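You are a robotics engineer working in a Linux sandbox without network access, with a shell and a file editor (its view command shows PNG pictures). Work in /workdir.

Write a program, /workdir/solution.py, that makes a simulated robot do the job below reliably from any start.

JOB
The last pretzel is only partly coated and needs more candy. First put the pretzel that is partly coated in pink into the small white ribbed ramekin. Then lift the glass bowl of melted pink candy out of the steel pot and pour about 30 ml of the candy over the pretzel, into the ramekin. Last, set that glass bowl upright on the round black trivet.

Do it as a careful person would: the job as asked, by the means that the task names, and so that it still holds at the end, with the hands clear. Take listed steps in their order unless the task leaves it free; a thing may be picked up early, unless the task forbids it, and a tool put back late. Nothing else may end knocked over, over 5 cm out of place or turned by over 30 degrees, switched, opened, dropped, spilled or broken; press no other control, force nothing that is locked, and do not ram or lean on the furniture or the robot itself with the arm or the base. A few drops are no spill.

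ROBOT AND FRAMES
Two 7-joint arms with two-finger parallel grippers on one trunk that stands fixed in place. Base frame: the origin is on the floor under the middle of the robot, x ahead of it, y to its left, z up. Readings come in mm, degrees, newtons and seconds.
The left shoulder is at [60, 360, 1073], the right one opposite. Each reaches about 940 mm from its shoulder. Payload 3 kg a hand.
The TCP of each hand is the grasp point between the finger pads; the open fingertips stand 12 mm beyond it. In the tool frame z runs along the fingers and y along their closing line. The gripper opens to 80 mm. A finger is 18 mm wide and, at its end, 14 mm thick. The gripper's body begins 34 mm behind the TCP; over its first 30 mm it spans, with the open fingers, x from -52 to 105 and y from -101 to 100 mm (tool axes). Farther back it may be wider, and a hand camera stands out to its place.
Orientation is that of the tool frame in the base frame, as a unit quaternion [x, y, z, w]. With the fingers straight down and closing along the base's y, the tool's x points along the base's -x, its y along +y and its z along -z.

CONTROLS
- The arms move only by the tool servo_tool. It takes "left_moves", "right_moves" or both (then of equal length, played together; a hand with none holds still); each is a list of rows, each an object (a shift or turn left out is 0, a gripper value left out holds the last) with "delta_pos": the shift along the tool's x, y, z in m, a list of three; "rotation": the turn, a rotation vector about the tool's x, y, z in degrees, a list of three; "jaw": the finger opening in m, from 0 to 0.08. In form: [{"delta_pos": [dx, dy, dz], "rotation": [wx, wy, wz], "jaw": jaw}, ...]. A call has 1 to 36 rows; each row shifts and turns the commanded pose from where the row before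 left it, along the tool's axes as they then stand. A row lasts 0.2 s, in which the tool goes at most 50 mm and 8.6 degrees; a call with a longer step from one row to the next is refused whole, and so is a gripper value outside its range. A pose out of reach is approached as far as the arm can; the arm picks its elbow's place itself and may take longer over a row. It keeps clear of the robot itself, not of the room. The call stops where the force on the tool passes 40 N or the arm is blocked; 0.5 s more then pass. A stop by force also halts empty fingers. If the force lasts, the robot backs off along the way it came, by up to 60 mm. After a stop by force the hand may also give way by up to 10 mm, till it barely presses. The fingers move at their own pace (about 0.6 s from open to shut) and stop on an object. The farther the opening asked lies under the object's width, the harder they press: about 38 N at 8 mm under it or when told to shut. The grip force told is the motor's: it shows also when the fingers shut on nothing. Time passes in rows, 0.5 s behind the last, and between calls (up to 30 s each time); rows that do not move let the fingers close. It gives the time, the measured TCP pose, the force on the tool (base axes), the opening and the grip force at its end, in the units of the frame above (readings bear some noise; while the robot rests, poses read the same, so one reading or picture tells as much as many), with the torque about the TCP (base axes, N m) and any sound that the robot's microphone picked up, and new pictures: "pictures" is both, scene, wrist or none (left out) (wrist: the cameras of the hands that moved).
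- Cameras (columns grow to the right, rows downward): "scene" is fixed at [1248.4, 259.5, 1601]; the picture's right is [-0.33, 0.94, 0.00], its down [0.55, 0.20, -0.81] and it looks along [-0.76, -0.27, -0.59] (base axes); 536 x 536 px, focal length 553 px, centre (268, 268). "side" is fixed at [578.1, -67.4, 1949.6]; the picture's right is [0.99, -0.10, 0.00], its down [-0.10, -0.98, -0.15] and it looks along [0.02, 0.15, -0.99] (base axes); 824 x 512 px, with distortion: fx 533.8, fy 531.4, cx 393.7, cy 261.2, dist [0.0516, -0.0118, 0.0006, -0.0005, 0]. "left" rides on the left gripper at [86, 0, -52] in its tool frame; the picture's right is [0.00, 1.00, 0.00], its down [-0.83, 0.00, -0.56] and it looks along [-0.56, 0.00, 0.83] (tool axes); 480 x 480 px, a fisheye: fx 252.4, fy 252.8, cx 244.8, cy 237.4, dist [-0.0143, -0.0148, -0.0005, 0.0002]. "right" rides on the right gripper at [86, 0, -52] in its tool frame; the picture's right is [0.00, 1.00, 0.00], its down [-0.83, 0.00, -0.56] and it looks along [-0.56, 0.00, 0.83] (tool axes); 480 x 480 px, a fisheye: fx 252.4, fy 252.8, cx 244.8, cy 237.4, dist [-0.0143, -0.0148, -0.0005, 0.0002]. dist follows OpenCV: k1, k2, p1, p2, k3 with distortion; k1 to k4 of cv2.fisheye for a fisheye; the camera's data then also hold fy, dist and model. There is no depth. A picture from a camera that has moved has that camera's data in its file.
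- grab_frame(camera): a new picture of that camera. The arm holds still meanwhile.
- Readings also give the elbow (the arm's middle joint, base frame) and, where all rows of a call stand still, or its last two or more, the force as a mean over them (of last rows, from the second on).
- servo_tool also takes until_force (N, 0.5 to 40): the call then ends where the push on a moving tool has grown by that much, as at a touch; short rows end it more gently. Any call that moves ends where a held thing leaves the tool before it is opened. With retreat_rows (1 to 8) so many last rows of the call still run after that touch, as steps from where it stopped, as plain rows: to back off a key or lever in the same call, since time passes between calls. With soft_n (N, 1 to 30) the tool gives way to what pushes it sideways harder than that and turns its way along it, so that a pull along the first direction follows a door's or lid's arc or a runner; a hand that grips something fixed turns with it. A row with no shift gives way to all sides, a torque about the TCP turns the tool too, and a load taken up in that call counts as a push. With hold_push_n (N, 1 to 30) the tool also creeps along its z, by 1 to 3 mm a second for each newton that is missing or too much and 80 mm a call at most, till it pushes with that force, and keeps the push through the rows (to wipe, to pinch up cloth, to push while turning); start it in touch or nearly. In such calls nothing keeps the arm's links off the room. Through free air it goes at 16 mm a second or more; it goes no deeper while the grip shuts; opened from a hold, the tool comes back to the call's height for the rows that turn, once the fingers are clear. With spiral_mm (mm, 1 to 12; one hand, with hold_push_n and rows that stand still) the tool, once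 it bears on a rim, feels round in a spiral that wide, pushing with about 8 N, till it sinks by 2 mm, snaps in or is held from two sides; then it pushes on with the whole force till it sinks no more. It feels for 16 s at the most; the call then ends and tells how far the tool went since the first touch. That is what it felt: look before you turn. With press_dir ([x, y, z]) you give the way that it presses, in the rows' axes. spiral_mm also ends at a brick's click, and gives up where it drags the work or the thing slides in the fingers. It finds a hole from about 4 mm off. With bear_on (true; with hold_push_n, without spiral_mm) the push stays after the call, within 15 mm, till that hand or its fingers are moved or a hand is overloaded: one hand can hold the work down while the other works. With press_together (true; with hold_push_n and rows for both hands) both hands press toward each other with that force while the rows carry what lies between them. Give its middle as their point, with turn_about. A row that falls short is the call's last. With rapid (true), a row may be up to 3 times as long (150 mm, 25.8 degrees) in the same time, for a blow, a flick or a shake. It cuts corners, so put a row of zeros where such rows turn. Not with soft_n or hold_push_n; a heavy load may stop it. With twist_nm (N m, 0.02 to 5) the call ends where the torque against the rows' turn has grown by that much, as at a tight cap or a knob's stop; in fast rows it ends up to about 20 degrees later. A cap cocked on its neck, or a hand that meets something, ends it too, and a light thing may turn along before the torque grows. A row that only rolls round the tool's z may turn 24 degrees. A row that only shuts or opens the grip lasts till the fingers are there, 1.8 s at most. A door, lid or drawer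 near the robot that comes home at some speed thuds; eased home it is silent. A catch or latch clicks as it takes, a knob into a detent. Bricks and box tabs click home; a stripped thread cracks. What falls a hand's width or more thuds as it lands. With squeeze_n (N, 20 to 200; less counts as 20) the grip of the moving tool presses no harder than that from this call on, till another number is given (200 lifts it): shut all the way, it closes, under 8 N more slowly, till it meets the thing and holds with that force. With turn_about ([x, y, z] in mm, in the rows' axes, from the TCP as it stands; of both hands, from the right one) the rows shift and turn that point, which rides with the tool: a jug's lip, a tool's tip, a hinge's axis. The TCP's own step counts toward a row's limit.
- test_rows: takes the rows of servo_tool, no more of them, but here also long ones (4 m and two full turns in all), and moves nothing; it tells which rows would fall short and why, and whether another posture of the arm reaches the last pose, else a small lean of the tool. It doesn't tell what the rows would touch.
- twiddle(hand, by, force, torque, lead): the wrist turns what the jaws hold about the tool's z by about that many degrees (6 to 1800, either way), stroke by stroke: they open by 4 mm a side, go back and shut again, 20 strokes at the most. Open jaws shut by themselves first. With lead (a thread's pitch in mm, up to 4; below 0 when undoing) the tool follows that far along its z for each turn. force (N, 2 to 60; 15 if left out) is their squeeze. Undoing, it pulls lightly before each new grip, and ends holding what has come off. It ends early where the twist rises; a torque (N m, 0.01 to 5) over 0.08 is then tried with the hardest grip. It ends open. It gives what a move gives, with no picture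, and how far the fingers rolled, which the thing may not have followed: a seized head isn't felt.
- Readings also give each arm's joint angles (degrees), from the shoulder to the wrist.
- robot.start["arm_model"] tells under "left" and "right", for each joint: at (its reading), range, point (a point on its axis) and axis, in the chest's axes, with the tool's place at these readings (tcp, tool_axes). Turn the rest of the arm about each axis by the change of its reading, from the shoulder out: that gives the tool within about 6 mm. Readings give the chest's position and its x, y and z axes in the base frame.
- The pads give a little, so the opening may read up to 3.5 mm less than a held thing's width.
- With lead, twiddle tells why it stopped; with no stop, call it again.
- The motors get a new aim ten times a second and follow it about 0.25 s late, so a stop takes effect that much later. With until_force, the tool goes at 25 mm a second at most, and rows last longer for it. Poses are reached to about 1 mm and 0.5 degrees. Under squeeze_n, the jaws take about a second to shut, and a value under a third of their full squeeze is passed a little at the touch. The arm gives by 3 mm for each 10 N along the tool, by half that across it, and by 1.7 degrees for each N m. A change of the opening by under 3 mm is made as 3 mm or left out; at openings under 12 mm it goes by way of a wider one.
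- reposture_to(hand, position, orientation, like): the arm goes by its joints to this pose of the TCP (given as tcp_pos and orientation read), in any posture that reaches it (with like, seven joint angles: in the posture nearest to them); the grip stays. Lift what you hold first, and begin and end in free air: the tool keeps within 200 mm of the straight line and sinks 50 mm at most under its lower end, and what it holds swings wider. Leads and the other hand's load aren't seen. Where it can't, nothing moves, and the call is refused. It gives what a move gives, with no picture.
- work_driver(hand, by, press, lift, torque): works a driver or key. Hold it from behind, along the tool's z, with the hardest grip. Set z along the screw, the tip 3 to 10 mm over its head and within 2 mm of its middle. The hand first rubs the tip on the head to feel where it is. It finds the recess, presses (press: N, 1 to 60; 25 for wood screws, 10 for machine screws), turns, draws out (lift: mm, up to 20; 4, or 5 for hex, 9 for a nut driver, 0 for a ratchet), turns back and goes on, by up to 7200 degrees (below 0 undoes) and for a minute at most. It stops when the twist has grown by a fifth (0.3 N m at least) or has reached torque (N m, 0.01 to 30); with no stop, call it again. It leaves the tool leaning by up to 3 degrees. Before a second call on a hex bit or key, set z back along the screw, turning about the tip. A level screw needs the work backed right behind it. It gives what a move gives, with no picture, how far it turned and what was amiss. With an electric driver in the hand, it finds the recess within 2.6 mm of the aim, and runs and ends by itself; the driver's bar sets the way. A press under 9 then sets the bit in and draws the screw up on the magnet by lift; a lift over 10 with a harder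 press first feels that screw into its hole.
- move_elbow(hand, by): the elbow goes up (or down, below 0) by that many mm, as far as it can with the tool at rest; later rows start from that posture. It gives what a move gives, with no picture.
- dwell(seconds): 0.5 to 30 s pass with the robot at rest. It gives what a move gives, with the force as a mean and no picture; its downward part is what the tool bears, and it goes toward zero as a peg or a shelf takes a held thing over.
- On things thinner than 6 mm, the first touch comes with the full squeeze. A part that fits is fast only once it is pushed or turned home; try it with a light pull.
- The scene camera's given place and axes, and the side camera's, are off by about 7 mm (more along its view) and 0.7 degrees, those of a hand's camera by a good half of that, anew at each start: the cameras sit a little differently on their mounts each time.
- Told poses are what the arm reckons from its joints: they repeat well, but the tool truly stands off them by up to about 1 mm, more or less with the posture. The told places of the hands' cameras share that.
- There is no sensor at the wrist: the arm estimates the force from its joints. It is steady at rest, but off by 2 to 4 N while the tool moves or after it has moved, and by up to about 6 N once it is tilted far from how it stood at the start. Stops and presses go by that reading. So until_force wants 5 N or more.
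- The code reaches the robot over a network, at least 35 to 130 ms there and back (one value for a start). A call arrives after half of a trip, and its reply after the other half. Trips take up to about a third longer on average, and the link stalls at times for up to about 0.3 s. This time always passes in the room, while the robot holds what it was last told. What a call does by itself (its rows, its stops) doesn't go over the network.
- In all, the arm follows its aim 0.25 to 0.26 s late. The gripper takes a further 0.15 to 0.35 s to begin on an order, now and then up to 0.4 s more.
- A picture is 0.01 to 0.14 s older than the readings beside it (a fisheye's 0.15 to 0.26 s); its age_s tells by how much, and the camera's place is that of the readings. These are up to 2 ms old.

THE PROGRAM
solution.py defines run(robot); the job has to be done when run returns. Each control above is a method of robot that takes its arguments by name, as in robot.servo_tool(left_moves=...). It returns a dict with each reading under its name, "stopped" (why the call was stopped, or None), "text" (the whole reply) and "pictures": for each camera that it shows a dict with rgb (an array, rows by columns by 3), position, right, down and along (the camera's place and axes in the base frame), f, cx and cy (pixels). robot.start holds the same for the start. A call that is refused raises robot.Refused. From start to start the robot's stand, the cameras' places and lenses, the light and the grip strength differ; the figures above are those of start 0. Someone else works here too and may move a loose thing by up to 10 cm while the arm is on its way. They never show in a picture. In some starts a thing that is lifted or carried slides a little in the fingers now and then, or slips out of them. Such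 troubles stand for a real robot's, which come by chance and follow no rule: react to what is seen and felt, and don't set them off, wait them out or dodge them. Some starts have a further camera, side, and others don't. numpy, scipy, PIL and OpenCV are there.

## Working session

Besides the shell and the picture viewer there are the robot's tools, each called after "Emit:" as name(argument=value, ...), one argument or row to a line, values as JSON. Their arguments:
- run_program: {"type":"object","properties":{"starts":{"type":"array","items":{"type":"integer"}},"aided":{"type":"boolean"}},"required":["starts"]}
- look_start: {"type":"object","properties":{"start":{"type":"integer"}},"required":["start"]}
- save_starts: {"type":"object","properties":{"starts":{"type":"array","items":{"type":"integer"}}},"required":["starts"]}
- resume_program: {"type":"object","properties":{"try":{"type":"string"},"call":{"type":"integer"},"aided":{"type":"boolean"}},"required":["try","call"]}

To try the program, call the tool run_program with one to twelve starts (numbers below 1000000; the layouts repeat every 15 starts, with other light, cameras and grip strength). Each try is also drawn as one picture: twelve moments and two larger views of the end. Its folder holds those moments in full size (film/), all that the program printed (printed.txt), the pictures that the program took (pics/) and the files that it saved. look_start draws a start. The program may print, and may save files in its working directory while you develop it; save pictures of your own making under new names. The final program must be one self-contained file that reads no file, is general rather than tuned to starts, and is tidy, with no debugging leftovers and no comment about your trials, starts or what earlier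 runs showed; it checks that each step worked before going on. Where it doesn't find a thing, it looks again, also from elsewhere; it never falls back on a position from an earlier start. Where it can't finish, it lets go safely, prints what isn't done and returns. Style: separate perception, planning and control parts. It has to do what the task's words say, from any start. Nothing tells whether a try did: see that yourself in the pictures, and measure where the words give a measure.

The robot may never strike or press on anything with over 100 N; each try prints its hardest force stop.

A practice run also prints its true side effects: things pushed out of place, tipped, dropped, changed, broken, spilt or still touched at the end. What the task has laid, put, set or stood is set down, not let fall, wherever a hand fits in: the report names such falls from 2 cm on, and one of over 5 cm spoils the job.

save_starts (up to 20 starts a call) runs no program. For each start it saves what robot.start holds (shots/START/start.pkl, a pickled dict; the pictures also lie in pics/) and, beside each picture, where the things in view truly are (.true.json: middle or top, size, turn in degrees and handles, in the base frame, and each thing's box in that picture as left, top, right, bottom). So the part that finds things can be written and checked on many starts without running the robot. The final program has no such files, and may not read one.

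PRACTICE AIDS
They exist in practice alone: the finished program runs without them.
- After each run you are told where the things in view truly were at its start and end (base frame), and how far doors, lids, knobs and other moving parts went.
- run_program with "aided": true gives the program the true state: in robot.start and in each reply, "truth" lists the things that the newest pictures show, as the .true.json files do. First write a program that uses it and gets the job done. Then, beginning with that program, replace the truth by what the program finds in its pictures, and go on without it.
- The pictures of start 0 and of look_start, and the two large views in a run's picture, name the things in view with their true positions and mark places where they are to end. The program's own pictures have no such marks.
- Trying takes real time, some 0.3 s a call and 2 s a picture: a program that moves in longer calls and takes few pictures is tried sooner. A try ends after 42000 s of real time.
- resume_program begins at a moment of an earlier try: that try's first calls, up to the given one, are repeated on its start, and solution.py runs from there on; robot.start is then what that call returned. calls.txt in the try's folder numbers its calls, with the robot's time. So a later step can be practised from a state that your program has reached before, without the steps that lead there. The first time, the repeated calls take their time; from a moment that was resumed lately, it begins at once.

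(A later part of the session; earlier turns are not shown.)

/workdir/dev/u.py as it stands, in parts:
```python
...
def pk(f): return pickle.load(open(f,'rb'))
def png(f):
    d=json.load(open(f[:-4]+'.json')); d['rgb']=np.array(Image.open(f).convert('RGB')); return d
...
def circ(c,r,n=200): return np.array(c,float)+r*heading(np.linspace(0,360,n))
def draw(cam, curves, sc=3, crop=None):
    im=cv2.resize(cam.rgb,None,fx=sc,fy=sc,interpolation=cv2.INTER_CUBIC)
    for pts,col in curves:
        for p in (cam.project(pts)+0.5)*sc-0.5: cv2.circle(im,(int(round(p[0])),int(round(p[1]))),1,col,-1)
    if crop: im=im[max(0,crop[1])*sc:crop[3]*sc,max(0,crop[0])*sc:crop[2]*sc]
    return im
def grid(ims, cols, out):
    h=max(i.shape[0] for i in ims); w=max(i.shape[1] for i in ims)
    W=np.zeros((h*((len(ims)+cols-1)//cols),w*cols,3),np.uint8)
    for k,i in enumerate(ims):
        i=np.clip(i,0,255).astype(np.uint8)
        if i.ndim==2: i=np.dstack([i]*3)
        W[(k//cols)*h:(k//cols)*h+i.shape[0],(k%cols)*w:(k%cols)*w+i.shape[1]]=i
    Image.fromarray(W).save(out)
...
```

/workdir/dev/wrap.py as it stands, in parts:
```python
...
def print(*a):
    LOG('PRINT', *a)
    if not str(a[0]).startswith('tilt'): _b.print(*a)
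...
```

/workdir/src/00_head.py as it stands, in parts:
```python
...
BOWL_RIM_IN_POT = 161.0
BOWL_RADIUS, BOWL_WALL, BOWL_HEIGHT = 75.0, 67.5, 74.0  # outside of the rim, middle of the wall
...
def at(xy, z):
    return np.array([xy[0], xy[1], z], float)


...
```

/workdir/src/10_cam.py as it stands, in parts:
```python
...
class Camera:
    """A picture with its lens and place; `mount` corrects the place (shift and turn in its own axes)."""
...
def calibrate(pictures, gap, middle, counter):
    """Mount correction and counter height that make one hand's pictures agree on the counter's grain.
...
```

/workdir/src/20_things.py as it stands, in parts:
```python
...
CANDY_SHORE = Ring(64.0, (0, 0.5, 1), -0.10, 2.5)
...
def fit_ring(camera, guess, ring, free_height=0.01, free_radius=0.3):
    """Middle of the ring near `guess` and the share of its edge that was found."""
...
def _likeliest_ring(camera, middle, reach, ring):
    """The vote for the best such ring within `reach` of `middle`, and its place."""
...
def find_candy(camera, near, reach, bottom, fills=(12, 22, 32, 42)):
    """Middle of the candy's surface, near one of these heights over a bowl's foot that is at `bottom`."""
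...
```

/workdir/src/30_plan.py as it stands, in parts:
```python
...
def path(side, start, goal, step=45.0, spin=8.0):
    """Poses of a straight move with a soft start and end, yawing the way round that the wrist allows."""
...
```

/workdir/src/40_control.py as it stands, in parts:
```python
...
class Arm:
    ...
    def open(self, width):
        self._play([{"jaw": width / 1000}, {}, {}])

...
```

Emit:
run_program(
  starts=[101,102,103,104,105,106,107,108,109,110,111,112],
  aided=false,
)

```text
start 101: the program ran to its end; ended at 232 s after 213 calls; force stops 0; side effects: none; picture: runs/042_start101/film.png
truly, at the start (base frame, mm): pink dipped pretzel middle [610.0, -209.0, 937.0], turned -90.0 degrees; ramekin middle [700.0, -60.0, 938.0], turned -90.0 degrees; glass dipping bowl middle [640.0, 277.0, 1038.0], turned -90.0 degrees; trivet middle [610.0, -210.0, 924.0], turned -90.0 degrees; steamer insert middle [649.0, 280.0, 1025.0], turned -80.0 degrees; small glass bowl middle [618.0, 105.0, 934.0], turned -90.0 degrees; steel pot middle [649.0, 279.0, 988.0], turned -80.0 degrees; ribbed spoon middle [631.0, 20.0, 923.0], turned -6.0 degrees; parchment sheet middle [691.0, 26.0, 918.0], its own corners [[539.0, 300.0, 915.0], [546.0, -272.0, 926.0], [837.0, -188.0, 954.0], [844.0, 300.0, 915.0]], 99% lying open; parchment box lid middle [833.0, -237.0, 956.0], turned to -0.0 degrees (shut 0.0, open 150.0); parchment paper box middle [833.0, -237.0, 935.0], turned -143.0 degrees; dial middle [870.0, -430.0, 963.0], turned to 0.0 degrees (shut 0.0, open 355.0); kitchen scale middle [635.0, -565.0, 924.0], turned -90.0 degrees
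truly, at the end (base frame, mm): pink dipped pretzel middle [699.0, -64.0, 928.0], turned -95.0 degrees; ramekin middle [700.0, -60.0, 938.0], turned -90.0 degrees; glass dipping bowl middle [611.0, -215.0, 970.0], turned -22.0 degrees; trivet middle [610.0, -210.0, 924.0], turned -90.0 degrees; steamer insert middle [649.0, 280.0, 1025.0], turned -80.0 degrees; steel pot middle [648.0, 279.0, 988.0], turned -80.0 degrees; kitchen towel middle [689.0, 395.0, 917.0], its own corners [[523.0, 566.0, 917.0], [569.0, 198.0, 917.0], [853.0, 224.0, 917.0], [815.0, 588.0, 917.0]], 100% lying open; kitchen scale middle [635.0, -565.0, 924.0], turned -90.0 degrees; kitchen scale tare button middle [549.0, -620.0, 934.0], slid to -0.0 (shut 0.0, open 2.0); small glass bowl middle [618.0, 105.0, 934.0], turned -90.0 degrees; parchment box lid middle [833.0, -237.0, 956.0], turned to -0.0 degrees (shut 0.0, open 150.0)
truly, parts that move: parchment box lid turns from 0 (shut) to 150 (open) degrees: -0 at the start, -0 to -0 on the way, -0 at the end; dial turns from 0 (shut) to 355 (open) degrees: 0 at the start, 0 to 0 on the way, 0 at the end; fourth island drawer slides from 0 (shut) to 420 (open) mm: 0 at the start, 0 to 0 on the way, 0 at the end; kitchen scale tare button slides from 0 (shut) to 2 (open) mm: -0 at the start, -0 to -0 on the way, -0 at the end
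Done, with about 30 ml of candy poured.

start 102: the program ran to its end; ended at 408 s after 377 calls; force stops 0; side effects: none; picture: runs/042_start102/film.png
truly, at the start (base frame, mm): pink dipped pretzel middle [610.0, -209.0, 937.0], turned -90.0 degrees; ramekin middle [700.0, -60.0, 938.0], turned -90.0 degrees; glass dipping bowl middle [640.0, 277.0, 1038.0], turned -90.0 degrees; trivet middle [610.0, -210.0, 924.0], turned -90.0 degrees; steamer insert middle [649.0, 280.0, 1025.0], turned -79.0 degrees; parchment box lid middle [833.0, -237.0, 956.0], turned to -0.0 degrees (shut 0.0, open 150.0); steel pot middle [648.0, 280.0, 988.0], turned -80.0 degrees; parchment paper box middle [833.0, -237.0, 935.0], turned -143.0 degrees; dial middle [870.0, -430.0, 963.0], turned to 0.0 degrees (shut 0.0, open 355.0); small glass bowl middle [618.0, 105.0, 934.0], turned -90.0 degrees; kitchen timer middle [870.0, -430.0, 932.0], turned -105.0 degrees; kitchen scale middle [635.0, -565.0, 924.0], turned -90.0 degrees; ribbed spoon middle [631.0, 20.0, 923.0], turned -6.0 degrees; kitchen towel middle [689.0, 395.0, 917.0], its own corners [[523.0, 566.0, 917.0], [569.0, 198.0, 917.0], [853.0, 224.0, 917.0], [815.0, 588.0, 917.0]], 100% lying open; parchment sheet middle [691.0, 26.0, 917.0], its own corners [[539.0, 300.0, 915.0], [546.0, -271.0, 926.0], [838.0, -188.0, 951.0], [844.0, 300.0, 915.0]], 99% lying open; lid middle [850.0, -575.0, 974.0], turned -87.0 degrees
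truly, at the end (base frame, mm): pink dipped pretzel middle [699.0, -64.0, 928.0], turned -89.0 degrees; ramekin middle [700.0, -59.0, 938.0], turned -91.0 degrees; glass dipping bowl middle [611.0, -215.0, 970.0], turned -108.0 degrees; trivet middle [610.0, -210.0, 924.0], turned -90.0 degrees; steamer insert middle [650.0, 280.0, 1025.0], turned -79.0 degrees; steel pot middle [649.0, 279.0, 988.0], turned -80.0 degrees; kitchen towel middle [689.0, 395.0, 917.0], its own corners [[523.0, 566.0, 917.0], [569.0, 198.0, 917.0], [853.0, 224.0, 917.0], [815.0, 588.0, 917.0]], 100% lying open; kitchen scale middle [635.0, -565.0, 924.0], turned -90.0 degrees; kitchen scale tare button middle [549.0, -620.0, 934.0], slid to -0.0 (shut 0.0, open 2.0); small glass bowl middle [618.0, 105.0, 934.0], turned -90.0 degrees; parchment box lid middle [833.0, -237.0, 956.0], turned to -0.0 degrees (shut 0.0, open 150.0)
truly, parts that move: parchment box lid turns from 0 (shut) to 150 (open) degrees: -0 at the start, -0 to -0 on the way, -0 at the end; dial turns from 0 (shut) to 355 (open) degrees: 0 at the start, 0 to 0 on the way, 0 at the end; kitchen scale tare button slides from 0 (shut) to 2 (open) mm: -0 at the start, -0 to -0 on the way, -0 at the end
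Trying the bowl again: the bowl does not stay in one place.
Trying the bowl again: the bowl does not stay in one place.
Trying the bowl again: the bowl does not stay in one place.
Trying the bowl again: the bowl does not stay in one place.
Done, with about 31 ml of candy poured.

start 103: the program ran to its end; ended at 240 s after 197 calls; force stops 0; side effects: none; picture: runs/042_start103/film.png
truly, at the start (base frame, mm): pink dipped pretzel middle [610.0, -209.0, 937.0], turned -90.0 degrees; ramekin middle [700.0, -60.0, 938.0], turned -90.0 degrees; glass dipping bowl middle [640.0, 277.0, 1038.0], turned -90.0 degrees; trivet middle [610.0, -210.0, 924.0], turned -90.0 degrees; steamer insert middle [649.0, 280.0, 1025.0], turned -79.0 degrees; small glass bowl middle [618.0, 105.0, 934.0], turned -90.0 degrees; ribbed spoon middle [631.0, 20.0, 923.0], turned -6.0 degrees; steel pot middle [648.0, 280.0, 988.0], turned -80.0 degrees; parchment sheet middle [691.0, 26.0, 917.0], its own corners [[539.0, 300.0, 915.0], [546.0, -271.0, 926.0], [840.0, -190.0, 948.0], [844.0, 300.0, 915.0]], 99% lying open; parchment box lid middle [833.0, -237.0, 956.0], turned to -0.0 degrees (shut 0.0, open 150.0); parchment paper box middle [833.0, -237.0, 935.0], turned -143.0 degrees
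truly, at the end (base frame, mm): pink dipped pretzel middle [700.0, -65.0, 928.0], turned -88.0 degrees; ramekin middle [701.0, -59.0, 938.0], turned -91.0 degrees; glass dipping bowl middle [611.0, -214.0, 970.0], turned -25.0 degrees; trivet middle [610.0, -210.0, 924.0], turned -90.0 degrees; steamer insert middle [649.0, 280.0, 1025.0], turned -80.0 degrees; steel pot middle [648.0, 279.0, 988.0], turned -80.0 degrees; kitchen towel middle [689.0, 395.0, 917.0], its own corners [[523.0, 566.0, 917.0], [569.0, 198.0, 917.0], [853.0, 224.0, 917.0], [815.0, 588.0, 917.0]], 100% lying open; kitchen scale middle [635.0, -565.0, 924.0], turned -90.0 degrees; kitchen scale tare button middle [549.0, -620.0, 934.0], slid to -0.0 (shut 0.0, open 2.0); small glass bowl middle [618.0, 105.0, 934.0], turned -90.0 degrees; parchment box lid middle [833.0, -237.0, 956.0], turned to -0.0 degrees (shut 0.0, open 150.0)
truly, parts that move: parchment box lid turns from 0 (shut) to 150 (open) degrees: -0 at the start, -0 to -0 on the way, -0 at the end; dial turns from 0 (shut) to 355 (open) degrees: 0 at the start, 0 to 0 on the way, 0 at the end; fourth island drawer slides from 0 (shut) to 420 (open) mm: 0 at the start, 0 to 0 on the way, 0 at the end; kitchen scale tare button slides from 0 (shut) to 2 (open) mm: -0 at the start, -0 to -0 on the way, -0 at the end
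Done, with about 29 ml of candy poured.

start 104: the program ran to its end; ended at 269 s after 247 calls; force stops 0; side effects: dipped broken; picture: runs/042_start104/film.png
truly, at the start (base frame, mm): pink dipped pretzel middle [610.0, -209.0, 937.0], turned -90.0 degrees; ramekin middle [700.0, -60.0, 938.0], turned -90.0 degrees; glass dipping bowl middle [640.0, 277.0, 1038.0], turned -90.0 degrees; trivet middle [610.0, -210.0, 924.0], turned -90.0 degrees; parchment box lid middle [833.0, -237.0, 956.0], turned to -0.0 degrees (shut 0.0, open 150.0); steamer insert middle [649.0, 280.0, 1025.0], turned -79.0 degrees; parchment paper box middle [833.0, -237.0, 935.0], turned -143.0 degrees; small glass bowl middle [618.0, 105.0, 934.0], turned -90.0 degrees; dial middle [870.0, -430.0, 963.0], turned to 0.0 degrees (shut 0.0, open 355.0); steel pot middle [648.0, 280.0, 988.0], turned -80.0 degrees; ribbed spoon middle [631.0, 20.0, 923.0], turned -6.0 degrees; kitchen timer middle [870.0, -430.0, 932.0], turned -105.0 degrees; kitchen scale middle [635.0, -565.0, 924.0], turned -90.0 degrees; parchment sheet middle [691.0, 26.0, 917.0], its own corners [[539.0, 300.0, 915.0], [546.0, -271.0, 926.0], [840.0, -192.0, 946.0], [844.0, 300.0, 915.0]], 99% lying open
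truly, at the end (base frame, mm): pink dipped pretzel middle [701.0, -65.0, 927.0], turned -89.0 degrees; ramekin middle [701.0, -59.0, 938.0], turned -91.0 degrees; glass dipping bowl middle [611.0, -216.0, 970.0], turned -26.0 degrees; trivet middle [610.0, -210.0, 924.0], turned -90.0 degrees; steamer insert middle [649.0, 280.0, 1025.0], turned -79.0 degrees; steel pot middle [648.0, 279.0, 988.0], turned -79.0 degrees; kitchen towel middle [689.0, 395.0, 917.0], its own corners [[523.0, 566.0, 917.0], [569.0, 198.0, 917.0], [853.0, 224.0, 917.0], [815.0, 588.0, 917.0]], 100% lying open; kitchen scale middle [635.0, -565.0, 924.0], turned -90.0 degrees; kitchen scale tare button middle [549.0, -620.0, 934.0], slid to -0.0 (shut 0.0, open 2.0); small glass bowl middle [618.0, 105.0, 934.0], turned -90.0 degrees; parchment box lid middle [833.0, -237.0, 956.0], turned to -0.0 degrees (shut 0.0, open 150.0)
truly, parts that move: parchment box lid turns from 0 (shut) to 150 (open) degrees: -0 at the start, -0 to -0 on the way, -0 at the end; dial turns from 0 (shut) to 355 (open) degrees: 0 at the start, 0 to 0 on the way, 0 at the end; fourth island drawer slides from 0 (shut) to 420 (open) mm: 0 at the start, 0 to 0 on the way, 0 at the end; kitchen scale tare button slides from 0 (shut) to 2 (open) mm: -0 at the start, -0 to -0 on the way, -0 at the end
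Trying the pretzel again: the right arm was stopped: stopped in row 2 (right hand): the held thing left the tool; the commanded pose is now the measured one.
Done, with about 30 ml of candy poured.

start 105: the program ran to its end; ended at 254 s after 263 calls; force stops 0; side effects: none; picture: runs/042_start105/film.png
truly, at the start (base frame, mm): pink dipped pretzel middle [660.0, -209.0, 937.0], turned -90.0 degrees; ramekin middle [750.0, -60.0, 938.0], turned -90.0 degrees; glass dipping bowl middle [690.0, 277.0, 1038.0], turned -90.0 degrees; trivet middle [660.0, -210.0, 924.0], turned -90.0 degrees; steamer insert middle [699.0, 280.0, 1025.0], turned -79.0 degrees; steel pot middle [698.0, 280.0, 988.0], turned -80.0 degrees; small glass bowl middle [668.0, 105.0, 934.0], turned -90.0 degrees; ribbed spoon middle [681.0, 20.0, 923.0], turned -6.0 degrees; kitchen towel middle [739.0, 395.0, 917.0], its own corners [[573.0, 566.0, 917.0], [619.0, 198.0, 917.0], [903.0, 224.0, 917.0], [865.0, 588.0, 917.0]], 100% lying open; parchment sheet middle [741.0, 26.0, 918.0], its own corners [[589.0, 300.0, 915.0], [596.0, -271.0, 926.0], [887.0, -188.0, 954.0], [894.0, 300.0, 915.0]], 99% lying open
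truly, at the end (base frame, mm): pink dipped pretzel middle [749.0, -61.0, 928.0], turned -91.0 degrees; ramekin middle [749.0, -60.0, 938.0], turned -90.0 degrees; glass dipping bowl middle [662.0, -214.0, 970.0], turned -24.0 degrees; trivet middle [660.0, -210.0, 924.0], turned -90.0 degrees; steamer insert middle [699.0, 280.0, 1025.0], turned -80.0 degrees; steel pot middle [698.0, 279.0, 988.0], turned -80.0 degrees; kitchen towel middle [739.0, 395.0, 917.0], its own corners [[573.0, 566.0, 917.0], [619.0, 198.0, 917.0], [903.0, 224.0, 917.0], [865.0, 588.0, 917.0]], 100% lying open; kitchen scale tare button middle [599.0, -620.0, 934.0], slid to -0.0 (shut 0.0, open 2.0); kitchen scale middle [685.0, -565.0, 924.0], turned -90.0 degrees; small glass bowl middle [668.0, 105.0, 934.0], turned -90.0 degrees
truly, parts that move: parchment box lid turns from 0 (shut) to 150 (open) degrees: -0 at the start, -0 to -0 on the way, -0 at the end; dial turns from 0 (shut) to 355 (open) degrees: 0 at the start, 0 to 0 on the way, 0 at the end; kitchen scale tare button slides from 0 (shut) to 2 (open) mm: -0 at the start, -0 to -0 on the way, -0 at the end
Done, with about 30 ml of candy poured.

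start 106: the program ran to its end; ended at 245 s after 237 calls; force stops 0; side effects: none; picture: runs/042_start106/film.png
truly, at the start (base frame, mm): pink dipped pretzel middle [560.0, -209.0, 937.0], turned -90.0 degrees; ramekin middle [650.0, -60.0, 938.0], turned -90.0 degrees; glass dipping bowl middle [590.0, 277.0, 1038.0], turned -90.0 degrees; trivet middle [560.0, -210.0, 924.0], turned -90.0 degrees; steamer insert middle [599.0, 280.0, 1025.0], turned -79.0 degrees; steel pot middle [598.0, 280.0, 988.0], turned -80.0 degrees; small glass bowl middle [568.0, 105.0, 934.0], turned -90.0 degrees; ribbed spoon middle [581.0, 20.0, 923.0], turned -6.0 degrees; parchment sheet middle [641.0, 26.0, 917.0], its own corners [[489.0, 300.0, 915.0], [496.0, -271.0, 926.0], [789.0, -190.0, 949.0], [794.0, 300.0, 915.0]], 99% lying open; parchment box lid middle [783.0, -237.0, 956.0], turned to -0.0 degrees (shut 0.0, open 150.0); parchment paper box middle [783.0, -237.0, 935.0], turned -143.0 degrees; kitchen scale middle [585.0, -565.0, 924.0], turned -90.0 degrees; kitchen towel middle [639.0, 395.0, 917.0], its own corners [[473.0, 566.0, 917.0], [519.0, 198.0, 917.0], [803.0, 224.0, 917.0], [765.0, 588.0, 917.0]], 100% lying open; kitchen scale tare button middle [499.0, -620.0, 934.0], slid to -0.0 (shut 0.0, open 2.0)
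truly, at the end (base frame, mm): pink dipped pretzel middle [650.0, -65.0, 928.0], turned -88.0 degrees; ramekin middle [650.0, -59.0, 938.0], turned -90.0 degrees; glass dipping bowl middle [560.0, -213.0, 970.0], turned -29.0 degrees; trivet middle [560.0, -210.0, 924.0], turned -90.0 degrees; steamer insert middle [599.0, 280.0, 1025.0], turned -79.0 degrees; steel pot middle [598.0, 279.0, 988.0], turned -79.0 degrees; kitchen towel middle [639.0, 395.0, 917.0], its own corners [[473.0, 566.0, 917.0], [519.0, 198.0, 917.0], [803.0, 224.0, 917.0], [765.0, 588.0, 917.0]], 100% lying open; kitchen scale middle [585.0, -565.0, 924.0], turned -90.0 degrees; kitchen scale tare button middle [499.0, -620.0, 934.0], slid to -0.0 (shut 0.0, open 2.0); small glass bowl middle [568.0, 105.0, 934.0], turned -90.0 degrees; parchment box lid middle [783.0, -237.0, 956.0], turned to -0.0 degrees (shut 0.0, open 150.0); dial middle [820.0, -430.0, 963.0], turned to 0.0 degrees (shut 0.0, open 355.0); parchment paper box middle [783.0, -237.0, 935.0], turned -143.0 degrees; kitchen timer middle [820.0, -430.0, 932.0], turned -105.0 degrees; lid middle [800.0, -575.0, 974.0], turned -87.0 degrees; ribbed spoon middle [581.0, 20.0, 923.0], turned -6.0 degrees
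truly, parts that move: parchment box lid turns from 0 (shut) to 150 (open) degrees: -0 at the start, -0 to -0 on the way, -0 at the end; kitchen scale tare button slides from 0 (shut) to 2 (open) mm: -0 at the start, -0 to -0 on the way, -0 at the end; dial turns from 0 (shut) to 355 (open) degrees: 0 at the start, 0 to 0 on the way, 0 at the end; fourth island drawer slides from 0 (shut) to 420 (open) mm: 0 at the start, 0 to 0 on the way, 0 at the end; third island drawer slides from 0 (shut) to 420 (open) mm: 0 at the start, 0 to 0 on the way, 0 at the end
Done, with about 31 ml of candy poured.

start 107: the program ran to its end; ended at 232 s after 197 calls; force stops 0; side effects: none; picture: runs/042_start107/film.png
truly, at the start (base frame, mm): pink dipped pretzel middle [610.0, -209.0, 937.0], turned -90.0 degrees; ramekin middle [700.0, -60.0, 938.0], turned -90.0 degrees; glass dipping bowl middle [640.0, 277.0, 1038.0], turned -90.0 degrees; trivet middle [610.0, -210.0, 924.0], turned -90.0 degrees; steamer insert middle [649.0, 280.0, 1025.0], turned -79.0 degrees; steel pot middle [648.0, 280.0, 988.0], turned -80.0 degrees; kitchen towel middle [689.0, 395.0, 917.0], its own corners [[523.0, 566.0, 917.0], [569.0, 198.0, 917.0], [853.0, 224.0, 917.0], [815.0, 588.0, 917.0]], 100% lying open; small glass bowl middle [618.0, 105.0, 934.0], turned -90.0 degrees; ribbed spoon middle [631.0, 20.0, 923.0], turned -6.0 degrees; parchment sheet middle [691.0, 26.0, 917.0], its own corners [[539.0, 300.0, 915.0], [546.0, -271.0, 926.0], [839.0, -189.0, 950.0], [844.0, 300.0, 915.0]], 99% lying open; kitchen scale middle [635.0, -565.0, 924.0], turned -90.0 degrees; plain pretzel middle [924.0, 357.0, 945.0], turned -155.0 degrees; plain pretzel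 middle [911.0, 412.0, 946.0], turned 18.0 degrees; plain pretzel middle [912.0, 403.0, 942.0], turned -61.0 degrees; plain pretzel middle [902.0, 453.0, 955.0], turned 24.0 degrees; plain pretzel middle [923.0, 370.0, 937.0], turned 142.0 degrees
truly, at the end (base frame, mm): pink dipped pretzel middle [699.0, -66.0, 928.0], turned -90.0 degrees; ramekin middle [700.0, -59.0, 938.0], turned -91.0 degrees; glass dipping bowl middle [612.0, -213.0, 970.0], turned -26.0 degrees; trivet middle [610.0, -210.0, 924.0], turned -90.0 degrees; steamer insert middle [649.0, 280.0, 1025.0], turned -80.0 degrees; steel pot middle [648.0, 279.0, 988.0], turned -80.0 degrees; kitchen towel middle [689.0, 395.0, 917.0], its own corners [[523.0, 566.0, 917.0], [569.0, 198.0, 917.0], [853.0, 224.0, 917.0], [815.0, 588.0, 917.0]], 100% lying open; kitchen scale middle [635.0, -565.0, 924.0], turned -90.0 degrees; kitchen scale tare button middle [549.0, -620.0, 934.0], slid to -0.0 (shut 0.0, open 2.0); small glass bowl middle [618.0, 105.0, 934.0], turned -90.0 degrees; parchment box lid middle [833.0, -237.0, 956.0], turned to -0.0 degrees (shut 0.0, open 150.0)
truly, parts that move: parchment box lid turns from 0 (shut) to 150 (open) degrees: -0 at the start, -0 to -0 on the way, -0 at the end; dial turns from 0 (shut) to 355 (open) degrees: 0 at the start, 0 to 0 on the way, 0 at the end; fourth island drawer slides from 0 (shut) to 420 (open) mm: 0 at the start, 0 to 0 on the way, 0 at the end; third island drawer slides from 0 (shut) to 420 (open) mm: 0 at the start, 0 to 0 on the way, 0 at the end; kitchen scale tare button slides from 0 (shut) to 2 (open) mm: -0 at the start, -0 to -0 on the way, -0 at the end
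Done, with about 30 ml of candy poured.

start 108: the program ran to its end; ended at 238 s after 219 calls; force stops 0; side effects: none; picture: runs/042_start108/film.png
truly, at the start (base frame, mm): pink dipped pretzel middle [660.0, -209.0, 937.0], turned -90.0 degrees; ramekin middle [750.0, -60.0, 938.0], turned -90.0 degrees; glass dipping bowl middle [690.0, 277.0, 1038.0], turned -90.0 degrees; trivet middle [660.0, -210.0, 924.0], turned -90.0 degrees; steamer insert middle [699.0, 280.0, 1025.0], turned -79.0 degrees; steel pot middle [698.0, 280.0, 988.0], turned -80.0 degrees; small glass bowl middle [668.0, 105.0, 934.0], turned -90.0 degrees; ribbed spoon middle [681.0, 20.0, 923.0], turned -6.0 degrees; parchment sheet middle [741.0, 26.0, 917.0], its own corners [[589.0, 300.0, 915.0], [596.0, -271.0, 926.0], [889.0, -189.0, 951.0], [894.0, 300.0, 915.0]], 99% lying open; kitchen towel middle [739.0, 395.0, 917.0], its own corners [[573.0, 566.0, 917.0], [619.0, 198.0, 917.0], [903.0, 224.0, 917.0], [865.0, 588.0, 917.0]], 100% lying open
truly, at the end (base frame, mm): pink dipped pretzel middle [749.0, -66.0, 928.0], turned -89.0 degrees; ramekin middle [750.0, -60.0, 938.0], turned -90.0 degrees; glass dipping bowl middle [662.0, -213.0, 970.0], turned -23.0 degrees; trivet middle [660.0, -210.0, 924.0], turned -90.0 degrees; steamer insert middle [699.0, 280.0, 1025.0], turned -80.0 degrees; steel pot middle [698.0, 279.0, 988.0], turned -80.0 degrees; kitchen towel middle [739.0, 395.0, 917.0], its own corners [[573.0, 566.0, 917.0], [619.0, 198.0, 917.0], [903.0, 224.0, 917.0], [865.0, 588.0, 917.0]], 100% lying open; kitchen scale tare button middle [599.0, -620.0, 934.0], slid to -0.0 (shut 0.0, open 2.0); kitchen scale middle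 [685.0, -565.0, 924.0], turned -90.0 degrees; small glass bowl middle [668.0, 105.0, 934.0], turned -90.0 degrees
truly, parts that move: parchment box lid turns from 0 (shut) to 150 (open) degrees: -0 at the start, -0 to -0 on the way, -0 at the end; dial turns from 0 (shut) to 355 (open) degrees: 0 at the start, 0 to 0 on the way, 0 at the end; kitchen scale tare button slides from 0 (shut) to 2 (open) mm: -0 at the start, -0 to -0 on the way, -0 at the end
Done, with about 30 ml of candy poured.

start 109: the program ran to its end; ended at 241 s after 205 calls; force stops 0; side effects: none; picture: runs/042_start109/film.png
truly, at the start (base frame, mm): pink dipped pretzel middle [560.0, -209.0, 937.0], turned -90.0 degrees; ramekin middle [650.0, -60.0, 938.0], turned -90.0 degrees; glass dipping bowl middle [590.0, 277.0, 1038.0], turned -90.0 degrees; trivet middle [560.0, -210.0, 924.0], turned -90.0 degrees; steamer insert middle [599.0, 280.0, 1025.0], turned -79.0 degrees; steel pot middle [598.0, 280.0, 988.0], turned -80.0 degrees; small glass bowl middle [568.0, 105.0, 934.0], turned -90.0 degrees; ribbed spoon middle [581.0, 20.0, 923.0], turned -6.0 degrees; parchment sheet middle [641.0, 26.0, 917.0], its own corners [[489.0, 300.0, 915.0], [496.0, -271.0, 926.0], [791.0, -192.0, 945.0], [794.0, 300.0, 915.0]], 99% lying open; kitchen towel middle [639.0, 395.0, 917.0], its own corners [[473.0, 566.0, 917.0], [519.0, 198.0, 917.0], [803.0, 224.0, 917.0], [765.0, 588.0, 917.0]], 100% lying open; parchment box lid middle [783.0, -237.0, 956.0], turned to -0.0 degrees (shut 0.0, open 150.0); kitchen scale middle [585.0, -565.0, 924.0], turned -90.0 degrees; parchment paper box middle [783.0, -237.0, 935.0], turned -143.0 degrees; dial middle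 [820.0, -430.0, 963.0], turned to 0.0 degrees (shut 0.0, open 355.0); kitchen timer middle [820.0, -430.0, 932.0], turned -105.0 degrees; kitchen scale tare button middle [499.0, -620.0, 934.0], slid to -0.0 (shut 0.0, open 2.0)
truly, at the end (base frame, mm): pink dipped pretzel middle [650.0, -63.0, 928.0], turned -91.0 degrees; ramekin middle [650.0, -60.0, 938.0], turned -90.0 degrees; glass dipping bowl middle [561.0, -212.0, 970.0], turned -20.0 degrees; trivet middle [560.0, -210.0, 924.0], turned -90.0 degrees; steamer insert middle [599.0, 280.0, 1025.0], turned -80.0 degrees; steel pot middle [598.0, 279.0, 988.0], turned -80.0 degrees; kitchen towel middle [639.0, 395.0, 917.0], its own corners [[473.0, 566.0, 917.0], [519.0, 198.0, 917.0], [803.0, 224.0, 917.0], [765.0, 588.0, 917.0]], 100% lying open; kitchen scale middle [585.0, -565.0, 924.0], turned -90.0 degrees; kitchen scale tare button middle [499.0, -620.0, 934.0], slid to -0.0 (shut 0.0, open 2.0); small glass bowl middle [568.0, 105.0, 934.0], turned -90.0 degrees; parchment box lid middle [783.0, -237.0, 956.0], turned to -0.0 degrees (shut 0.0, open 150.0); dial middle [820.0, -430.0, 963.0], turned to 0.0 degrees (shut 0.0, open 355.0); parchment paper box middle [783.0, -237.0, 935.0], turned -143.0 degrees; kitchen timer middle [820.0, -430.0, 932.0], turned -105.0 degrees; lid middle [800.0, -575.0, 974.0], turned -87.0 degrees; ribbed spoon middle [581.0, 20.0, 923.0], turned -6.0 degrees
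truly, parts that move: parchment box lid turns from 0 (shut) to 150 (open) degrees: -0 at the start, -0 to -0 on the way, -0 at the end; dial turns from 0 (shut) to 355 (open) degrees: 0 at the start, 0 to 0 on the way, 0 at the end; kitchen scale tare button slides from 0 (shut) to 2 (open) mm: -0 at the start, -0 to -0 on the way, -0 at the end
Done, with about 30 ml of candy poured.

start 110: the program ran to its end; ended at 370 s after 282 calls; force stops 0; side effects: none; picture: runs/042_start110/film.png
truly, at the start (base frame, mm): pink dipped pretzel middle [610.0, -209.0, 937.0], turned -90.0 degrees; ramekin middle [700.0, -60.0, 938.0], turned -90.0 degrees; glass dipping bowl middle [640.0, 277.0, 1038.0], turned -90.0 degrees; trivet middle [610.0, -210.0, 924.0], turned -90.0 degrees; steamer insert middle [649.0, 280.0, 1025.0], turned -79.0 degrees; steel pot middle [648.0, 280.0, 988.0], turned -80.0 degrees; small glass bowl middle [618.0, 105.0, 934.0], turned -90.0 degrees; ribbed spoon middle [631.0, 20.0, 923.0], turned -6.0 degrees; parchment box lid middle [833.0, -237.0, 956.0], turned to -0.0 degrees (shut 0.0, open 150.0); parchment sheet middle [691.0, 26.0, 917.0], its own corners [[539.0, 300.0, 915.0], [546.0, -271.0, 926.0], [838.0, -188.0, 952.0], [844.0, 300.0, 915.0]], 99% lying open; kitchen towel middle [689.0, 395.0, 917.0], its own corners [[523.0, 566.0, 917.0], [569.0, 198.0, 917.0], [853.0, 224.0, 917.0], [815.0, 588.0, 917.0]], 100% lying open; parchment paper box middle [833.0, -237.0, 935.0], turned -143.0 degrees
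truly, at the end (base frame, mm): pink dipped pretzel middle [699.0, -64.0, 928.0], turned -89.0 degrees; ramekin middle [700.0, -60.0, 938.0], turned -90.0 degrees; glass dipping bowl middle [611.0, -215.0, 970.0], turned -106.0 degrees; trivet middle [610.0, -210.0, 924.0], turned -90.0 degrees; steamer insert middle [651.0, 279.0, 1025.0], turned -79.0 degrees; steel pot middle [649.0, 279.0, 988.0], turned -80.0 degrees; kitchen towel middle [689.0, 395.0, 917.0], its own corners [[523.0, 566.0, 917.0], [569.0, 198.0, 917.0], [853.0, 224.0, 917.0], [815.0, 588.0, 917.0]], 100% lying open; kitchen scale middle [635.0, -565.0, 924.0], turned -90.0 degrees; kitchen scale tare button middle [549.0, -620.0, 934.0], slid to -0.0 (shut 0.0, open 2.0); small glass bowl middle [618.0, 105.0, 934.0], turned -90.0 degrees; parchment box lid middle [833.0, -237.0, 956.0], turned to -0.0 degrees (shut 0.0, open 150.0)
truly, parts that move: parchment box lid turns from 0 (shut) to 150 (open) degrees: -0 at the start, -0 to -0 on the way, -0 at the end; dial turns from 0 (shut) to 355 (open) degrees: 0 at the start, 0 to 0 on the way, 0 at the end; fourth island drawer slides from 0 (shut) to 420 (open) mm: 0 at the start, 0 to 0 on the way, 0 at the end; kitchen scale tare button slides from 0 (shut) to 2 (open) mm: -0 at the start, -0 to -0 on the way, -0 at the end
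Trying the bowl again: the bowl does not stay in one place.
Trying the bowl again: the bowl does not stay in one place.
Trying the bowl again: the bowl does not stay in one place.
Trying the bowl again: the bowl does not stay in one place.
Done, with about 30 ml of candy poured.

start 111: the program ran to its end; ended at 238 s after 217 calls; force stops 0; side effects: none; picture: runs/042_start111/film.png
truly, at the start (base frame, mm): pink dipped pretzel middle [660.0, -209.0, 937.0], turned -90.0 degrees; ramekin middle [750.0, -60.0, 938.0], turned -90.0 degrees; glass dipping bowl middle [690.0, 277.0, 1038.0], turned -90.0 degrees; trivet middle [660.0, -210.0, 924.0], turned -90.0 degrees; steamer insert middle [699.0, 280.0, 1025.0], turned -79.0 degrees; steel pot middle [698.0, 280.0, 988.0], turned -80.0 degrees; small glass bowl middle [668.0, 105.0, 934.0], turned -90.0 degrees; ribbed spoon middle [681.0, 20.0, 923.0], turned -6.0 degrees; parchment sheet middle [741.0, 26.0, 918.0], its own corners [[589.0, 300.0, 915.0], [596.0, -271.0, 926.0], [887.0, -187.0, 955.0], [894.0, 300.0, 915.0]], 99% lying open
truly, at the end (base frame, mm): pink dipped pretzel middle [749.0, -65.0, 928.0], turned -92.0 degrees; ramekin middle [750.0, -60.0, 938.0], turned -90.0 degrees; glass dipping bowl middle [661.0, -215.0, 970.0], turned -23.0 degrees; trivet middle [660.0, -210.0, 924.0], turned -90.0 degrees; steamer insert middle [699.0, 280.0, 1025.0], turned -79.0 degrees; steel pot middle [698.0, 279.0, 988.0], turned -79.0 degrees; kitchen towel middle [739.0, 395.0, 917.0], its own corners [[573.0, 566.0, 917.0], [619.0, 198.0, 917.0], [903.0, 224.0, 917.0], [865.0, 588.0, 917.0]], 100% lying open; kitchen scale tare button middle [599.0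, -620.0, 934.0], slid to -0.0 (shut 0.0, open 2.0); kitchen scale middle [685.0, -565.0, 924.0], turned -90.0 degrees; small glass bowl middle [668.0, 105.0, 934.0], turned -90.0 degrees
truly, parts that move: parchment box lid turns from 0 (shut) to 150 (open) degrees: -0 at the start, -0 to -0 on the way, -0 at the end; dial turns from 0 (shut) to 355 (open) degrees: 0 at the start, 0 to 0 on the way, 0 at the end; kitchen scale tare button slides from 0 (shut) to 2 (open) mm: -0 at the start, -0 to -0 on the way, -0 at the end
Done, with about 31 ml of candy poured.

start 112: the program ran to its end; ended at 232 s after 203 calls; force stops 0; side effects: none; picture: runs/042_start112/film.png
truly, at the start (base frame, mm): pink dipped pretzel middle [560.0, -209.0, 937.0], turned -90.0 degrees; ramekin middle [650.0, -60.0, 938.0], turned -90.0 degrees; glass dipping bowl middle [590.0, 277.0, 1038.0], turned -90.0 degrees; trivet middle [560.0, -210.0, 924.0], turned -90.0 degrees; steamer insert middle [599.0, 280.0, 1025.0], turned -79.0 degrees; small glass bowl middle [568.0, 105.0, 934.0], turned -90.0 degrees; steel pot middle [598.0, 280.0, 988.0], turned -80.0 degrees; parchment box lid middle [783.0, -237.0, 956.0], turned to -0.0 degrees (shut 0.0, open 150.0); dial middle [820.0, -430.0, 963.0], turned to 0.0 degrees (shut 0.0, open 355.0); ribbed spoon middle [581.0, 20.0, 923.0], turned -6.0 degrees; parchment paper box middle [783.0, -237.0, 935.0], turned -143.0 degrees; parchment sheet middle [641.0, 26.0, 917.0], its own corners [[489.0, 300.0, 915.0], [496.0, -271.0, 926.0], [790.0, -191.0, 946.0], [794.0, 300.0, 915.0]], 99% lying open; kitchen timer middle [820.0, -430.0, 932.0], turned -105.0 degrees; kitchen scale middle [585.0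, -565.0, 924.0], turned -90.0 degrees; lid middle [800.0, -575.0, 974.0], turned -87.0 degrees
truly, at the end (base frame, mm): pink dipped pretzel middle [649.0, -63.0, 928.0], turned -89.0 degrees; ramekin middle [650.0, -59.0, 938.0], turned -91.0 degrees; glass dipping bowl middle [562.0, -214.0, 970.0], turned -29.0 degrees; trivet middle [560.0, -209.0, 924.0], turned -90.0 degrees; steamer insert middle [599.0, 280.0, 1025.0], turned -80.0 degrees; steel pot middle [598.0, 279.0, 988.0], turned -80.0 degrees; kitchen towel middle [639.0, 395.0, 917.0], its own corners [[473.0, 566.0, 917.0], [519.0, 198.0, 917.0], [803.0, 224.0, 917.0], [765.0, 588.0, 917.0]], 100% lying open; kitchen scale middle [585.0, -565.0, 924.0], turned -90.0 degrees; kitchen scale tare button middle [499.0, -620.0, 934.0], slid to -0.0 (shut 0.0, open 2.0); small glass bowl middle [568.0, 105.0, 934.0], turned -90.0 degrees; parchment box lid middle [783.0, -237.0, 956.0], turned to -0.0 degrees (shut 0.0, open 150.0); dial middle [820.0, -430.0, 963.0], turned to 0.0 degrees (shut 0.0, open 355.0); parchment paper box middle [783.0, -237.0, 935.0], turned -143.0 degrees; kitchen timer middle [820.0, -430.0, 932.0], turned -105.0 degrees; lid middle [800.0, -575.0, 974.0], turned -87.0 degrees; ribbed spoon middle [581.0, 20.0, 923.0], turned -6.0 degrees
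truly, parts that move: parchment box lid turns from 0 (shut) to 150 (open) degrees: -0 at the start, -0 to -0 on the way, -0 at the end; dial turns from 0 (shut) to 355 (open) degrees: 0 at the start, 0 to 0 on the way, 0 at the end; fourth island drawer slides from 0 (shut) to 420 (open) mm: 0 at the start, 0 to 0 on the way, 0 at the end; kitchen scale tare button slides from 0 (shut) to 2 (open) mm: -0 at the start, -0 to -0 on the way, -0 at the end
Done, with about 30 ml of candy poured.
```

```bash
cd /workdir && ls runs/042_start102/pics | grep png | head -40 | tr '\n' ' '; echo; ls runs/042_start110/pics | grep png | head -24 | tr '\n' ' '; echo; ls runs/042_start102/pics | wc -l; cat runs/042_start102/pics/$(ls runs/042_start102/pics | grep left.json | sed -n 8p) | cut -c1-600; echo; cat dev/u.py | head -40; sed -n 22,40p runs/042_start104/calls.txt | tr '\n' ';'
```

```text
000_left.png 000_right.png 000_scene.png 000_side.png 002_right.png 005_right.png 008_right.png 010_right.png 013_left.png 015_left.png 018_left.png 021_left.png 025_right.png 028_right.png 041_right.png 045_right.png 048_right.png 057_right.png 058_right.png 066_left.png 067_left.png 070_left.png 073_left.png 074_left.png 077_left.png 080_left.png 081_left.png 084_left.png 087_left.png 088_left.png 091_left.png 094_left.png 095_left.png 098_left.png 101_left.png 102_left.png 105_left.png 108_left.png 109_left.png 111_left.png 
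000_left.png 000_right.png 000_scene.png 000_side.png 002_right.png 005_right.png 008_right.png 010_right.png 013_left.png 015_left.png 018_left.png 021_left.png 025_right.png 028_right.png 041_right.png 050_right.png 051_right.png 059_left.png 060_left.png 063_left.png 066_left.png 067_left.png 070_left.png 074_left.png 
356
{"position": [744.0, 310.8, 1177.0], "right": [-0.3451, -0.9385, -0.0076], "down": [-0.7751, 0.2804, 0.5662], "along": [-0.5293, 0.2013, -0.8242], "f": 252.4, "cx": 244.8, "cy": 237.4, "fy": 252.8, "dist": [-0.0143, -0.0148, -0.0005, 0.0002], "model": "fisheye", "age_s": 0.214}

import pickle, json, glob, time, sys
from PIL import Image
for f in sorted(glob.glob('/workdir/src/[0-3]*.py')): exec(open(f).read())
def pk(f): return pickle.load(open(f,'rb'))
def png(f):
    d=json.load(open(f[:-4]+'.json')); d['rgb']=np.array(Image.open(f).convert('RGB')); return d
def tr(p): return {t['name']:t for t in p['truth']}
def circ(c,r,n=200): return np.array(c,float)+r*heading(np.linspace(0,360,n))
def draw(cam, curves, sc=3, crop=None):
    im=cv2.resize(cam.rgb,None,fx=sc,fy=sc,interpolation=cv2.INTER_CUBIC)
    for pts,col in curves:
        for p in (cam.project(pts)+0.5)*sc-0.5: cv2.circle(im,(int(round(p[0])),int(round(p[1]))),1,col,-1)
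    if crop: im=im[max(0,crop[1])*sc:crop[3]*sc,max(0,crop[0])*sc:crop[2]*sc]
    return im
def grid(ims, cols, out):
    h=max(i.shape[0] for i in ims); w=max(i.shape[1] for i in ims)
    W=np.zeros((h*((len(ims)+cols-1)//cols),w*cols,3),np.uint8)
    for k,i in enumerate(ims):
        i=np.clip(i,0,255).astype(np.uint8)
        if i.ndim==2: i=np.dstack([i]*3)
        W[(k//cols)*h:(k//cols)*h+i.shape[0],(k%cols)*w:(k%cols)*w+i.shape[1]]=i
    Image.fromarray(W).save(out)
np.set_printoptions(precision=2,suppress=True,linewidth=160)
COLS=[(220,0,0),(0,150,0),(0,0,230),(200,130,0),(150,0,180),(0,160,170),(90,90,90),(240,100,160)]
def plot(series, title='', size=(380,230), dots=False, lim=None):
    im=np.full((size[1],size[0],3),255,np.uint8)
    xs=np.concatenate([np.asarray(s[0],float) for s in series]); ys=np.concatenate([np.asarray(s[1],float) for s in series])
    x0,x1,y0,y1=lim or (np.nanmin(xs),np.nanmax(xs),np.nanmin(ys),np.nanmax(ys)+1e-9)
    f=lambda x,y:(int(40+(x-x0)/(x1-x0)*(size[0]-50)),int(size[1]-20-(y-y0)/(y1-y0)*(size[1]-40)))
    def ticks(a,b):
        st=10**np.floor(np.log10((b-a)/4)); st*=[m for m in (1,2,5,10) if (b-a)/(st*m)<9][0]
        return np.arange(np.ceil(a/st)*st,b,st)
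    for x in ticks(x0,x1): cv2.line(im,f(x,y0),f(x,y1),(220,220,220)); cv2.putText(im,'%g'%round(x,4),(f(x,y0)[0]-8,size[1]-5),0,0.35,(0,0,0))
    for y in ticks(y0,y1): cv2.line(im,f(x0,y),f(x1,y),(220,220,220)); cv2.putText(im,'%g'%round(y,4),(2,f(x0,y)[1]+4),0,0.35,(0,0,0))
    for k,(x,y) in enumerate(series):
        P=[f(a,b) for a,b in zip(x,y) if np.isfinite(a+b)]
        if dots: [cv2.circle(im,p,2,COLS[k%8],-1) for p in P]
        else: cv2.polylines(im,[np.array(P,np.int32)],False,COLS[k%8],1,cv2.LINE_AA)
    cv2.putText(im,title,(45,13),0,0.45,(0,0,0)); return im
def cam_of(f):
22 55.2 s servo_tool;23 56.1 s servo_tool;24 57.7 s servo_tool;25 59.0 s servo_tool;26 60.6 s servo_tool;27 61.7 s servo_tool;28 62.3 s servo_tool;29 62.8 s servo_tool;30 64.3 s servo_tool;31 65.9 s servo_tool;32 67.4 s servo_tool;33 68.4 s servo_tool;34 72.1 s servo_tool;35 73.1 s servo_tool;36 73.2 s grab_frame;37 74.5 s servo_tool;38 78.4 s servo_tool;39 79.4 s servo_tool;40 81.1 s servo_tool;
```

```bash
cd /workdir && cat > dev/b1.py <<'E'
exec(open('/workdir/dev/u.py').read())
import os
def lefts(r): return sorted(glob.glob('runs/%s/pics/*_left.png'%r))
def mount_of(r):
    f='runs/%s/mount.pkl'%r
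    if not os.path.exists(f):
        P=[png(x) for x in lefts(r)[:5]]; pickle.dump(calibrate(P,80,np.array([680,250,1210.]),915.),open(f,'wb'))
    return pk(f)
if __name__=='__main__':
  ims=[]
  for r in ('042_start102','042_start110','042_start103'):
    m,cn,_=mount_of(r); L=lefts(r); bottom=cn+BOWL_RIM_IN_POT-BOWL_HEIGHT; true=np.array([640,277,0.])
    c=Camera(png(L[5]),m,80); cd=find_candy(c,true,180,bottom); print(r,cn,cd,'fill',cd[2]-bottom)
    c2=Camera(png(L[7]),m,32)
    for fill in (cd[2]-bottom,):
        v,p=_likeliest_ring(c2,at(cd,bottom+fill),110,CANDY_SHORE); print('  hover',fill,v,p,fit_ring(c2,p,CANDY_SHORE,free_height=1),fit_ring(c2,p,CANDY_SHORE,free_height=10))
    for cam in (c,c2): ims.append(draw(cam,[(circ(cd,64,60),(0,0,255))],1,(60,40,420,400)))
  grid(ims[::2]+ims[1::2],3,'v/a.png')
E
timeout 200 python3 dev/b1.py
```

```text
042_start102 916.5385898836251 [ 640.03  276.93 1025.1 ] fill 21.557851914488083
  hover 21.557851914488083 0.3644721146119992 [ 620.28  242.18 1025.1 ] (array([ 620.86,  242.45, 1024.91]), 0.3333333333333333) (array([ 620.62,  242.21, 1024.59]), 0.32222222222222224)
042_start110 917.2448488768019 [ 639.57  277.66 1024.24] fill 20.000051612162906
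  hover 20.000051612162906 0.4175082285898195 [ 639.32  275.91 1024.24] (array([ 638.2 ,  277.12, 1023.11]), 0.5) (array([ 636.77,  277.05, 1021.8 ]), 0.5111111111111111)
042_start103 915.2631309800639 [ 640.59  277.6  1025.78] fill 23.51653618485102
  hover 23.51653618485102 0.5184255086011642 [ 640.34  275.85 1025.78] (array([ 641.2 ,  276.72, 1025.71]), 0.6777777777777778) (array([ 641.13,  276.71, 1025.63]), 0.6777777777777778)
```

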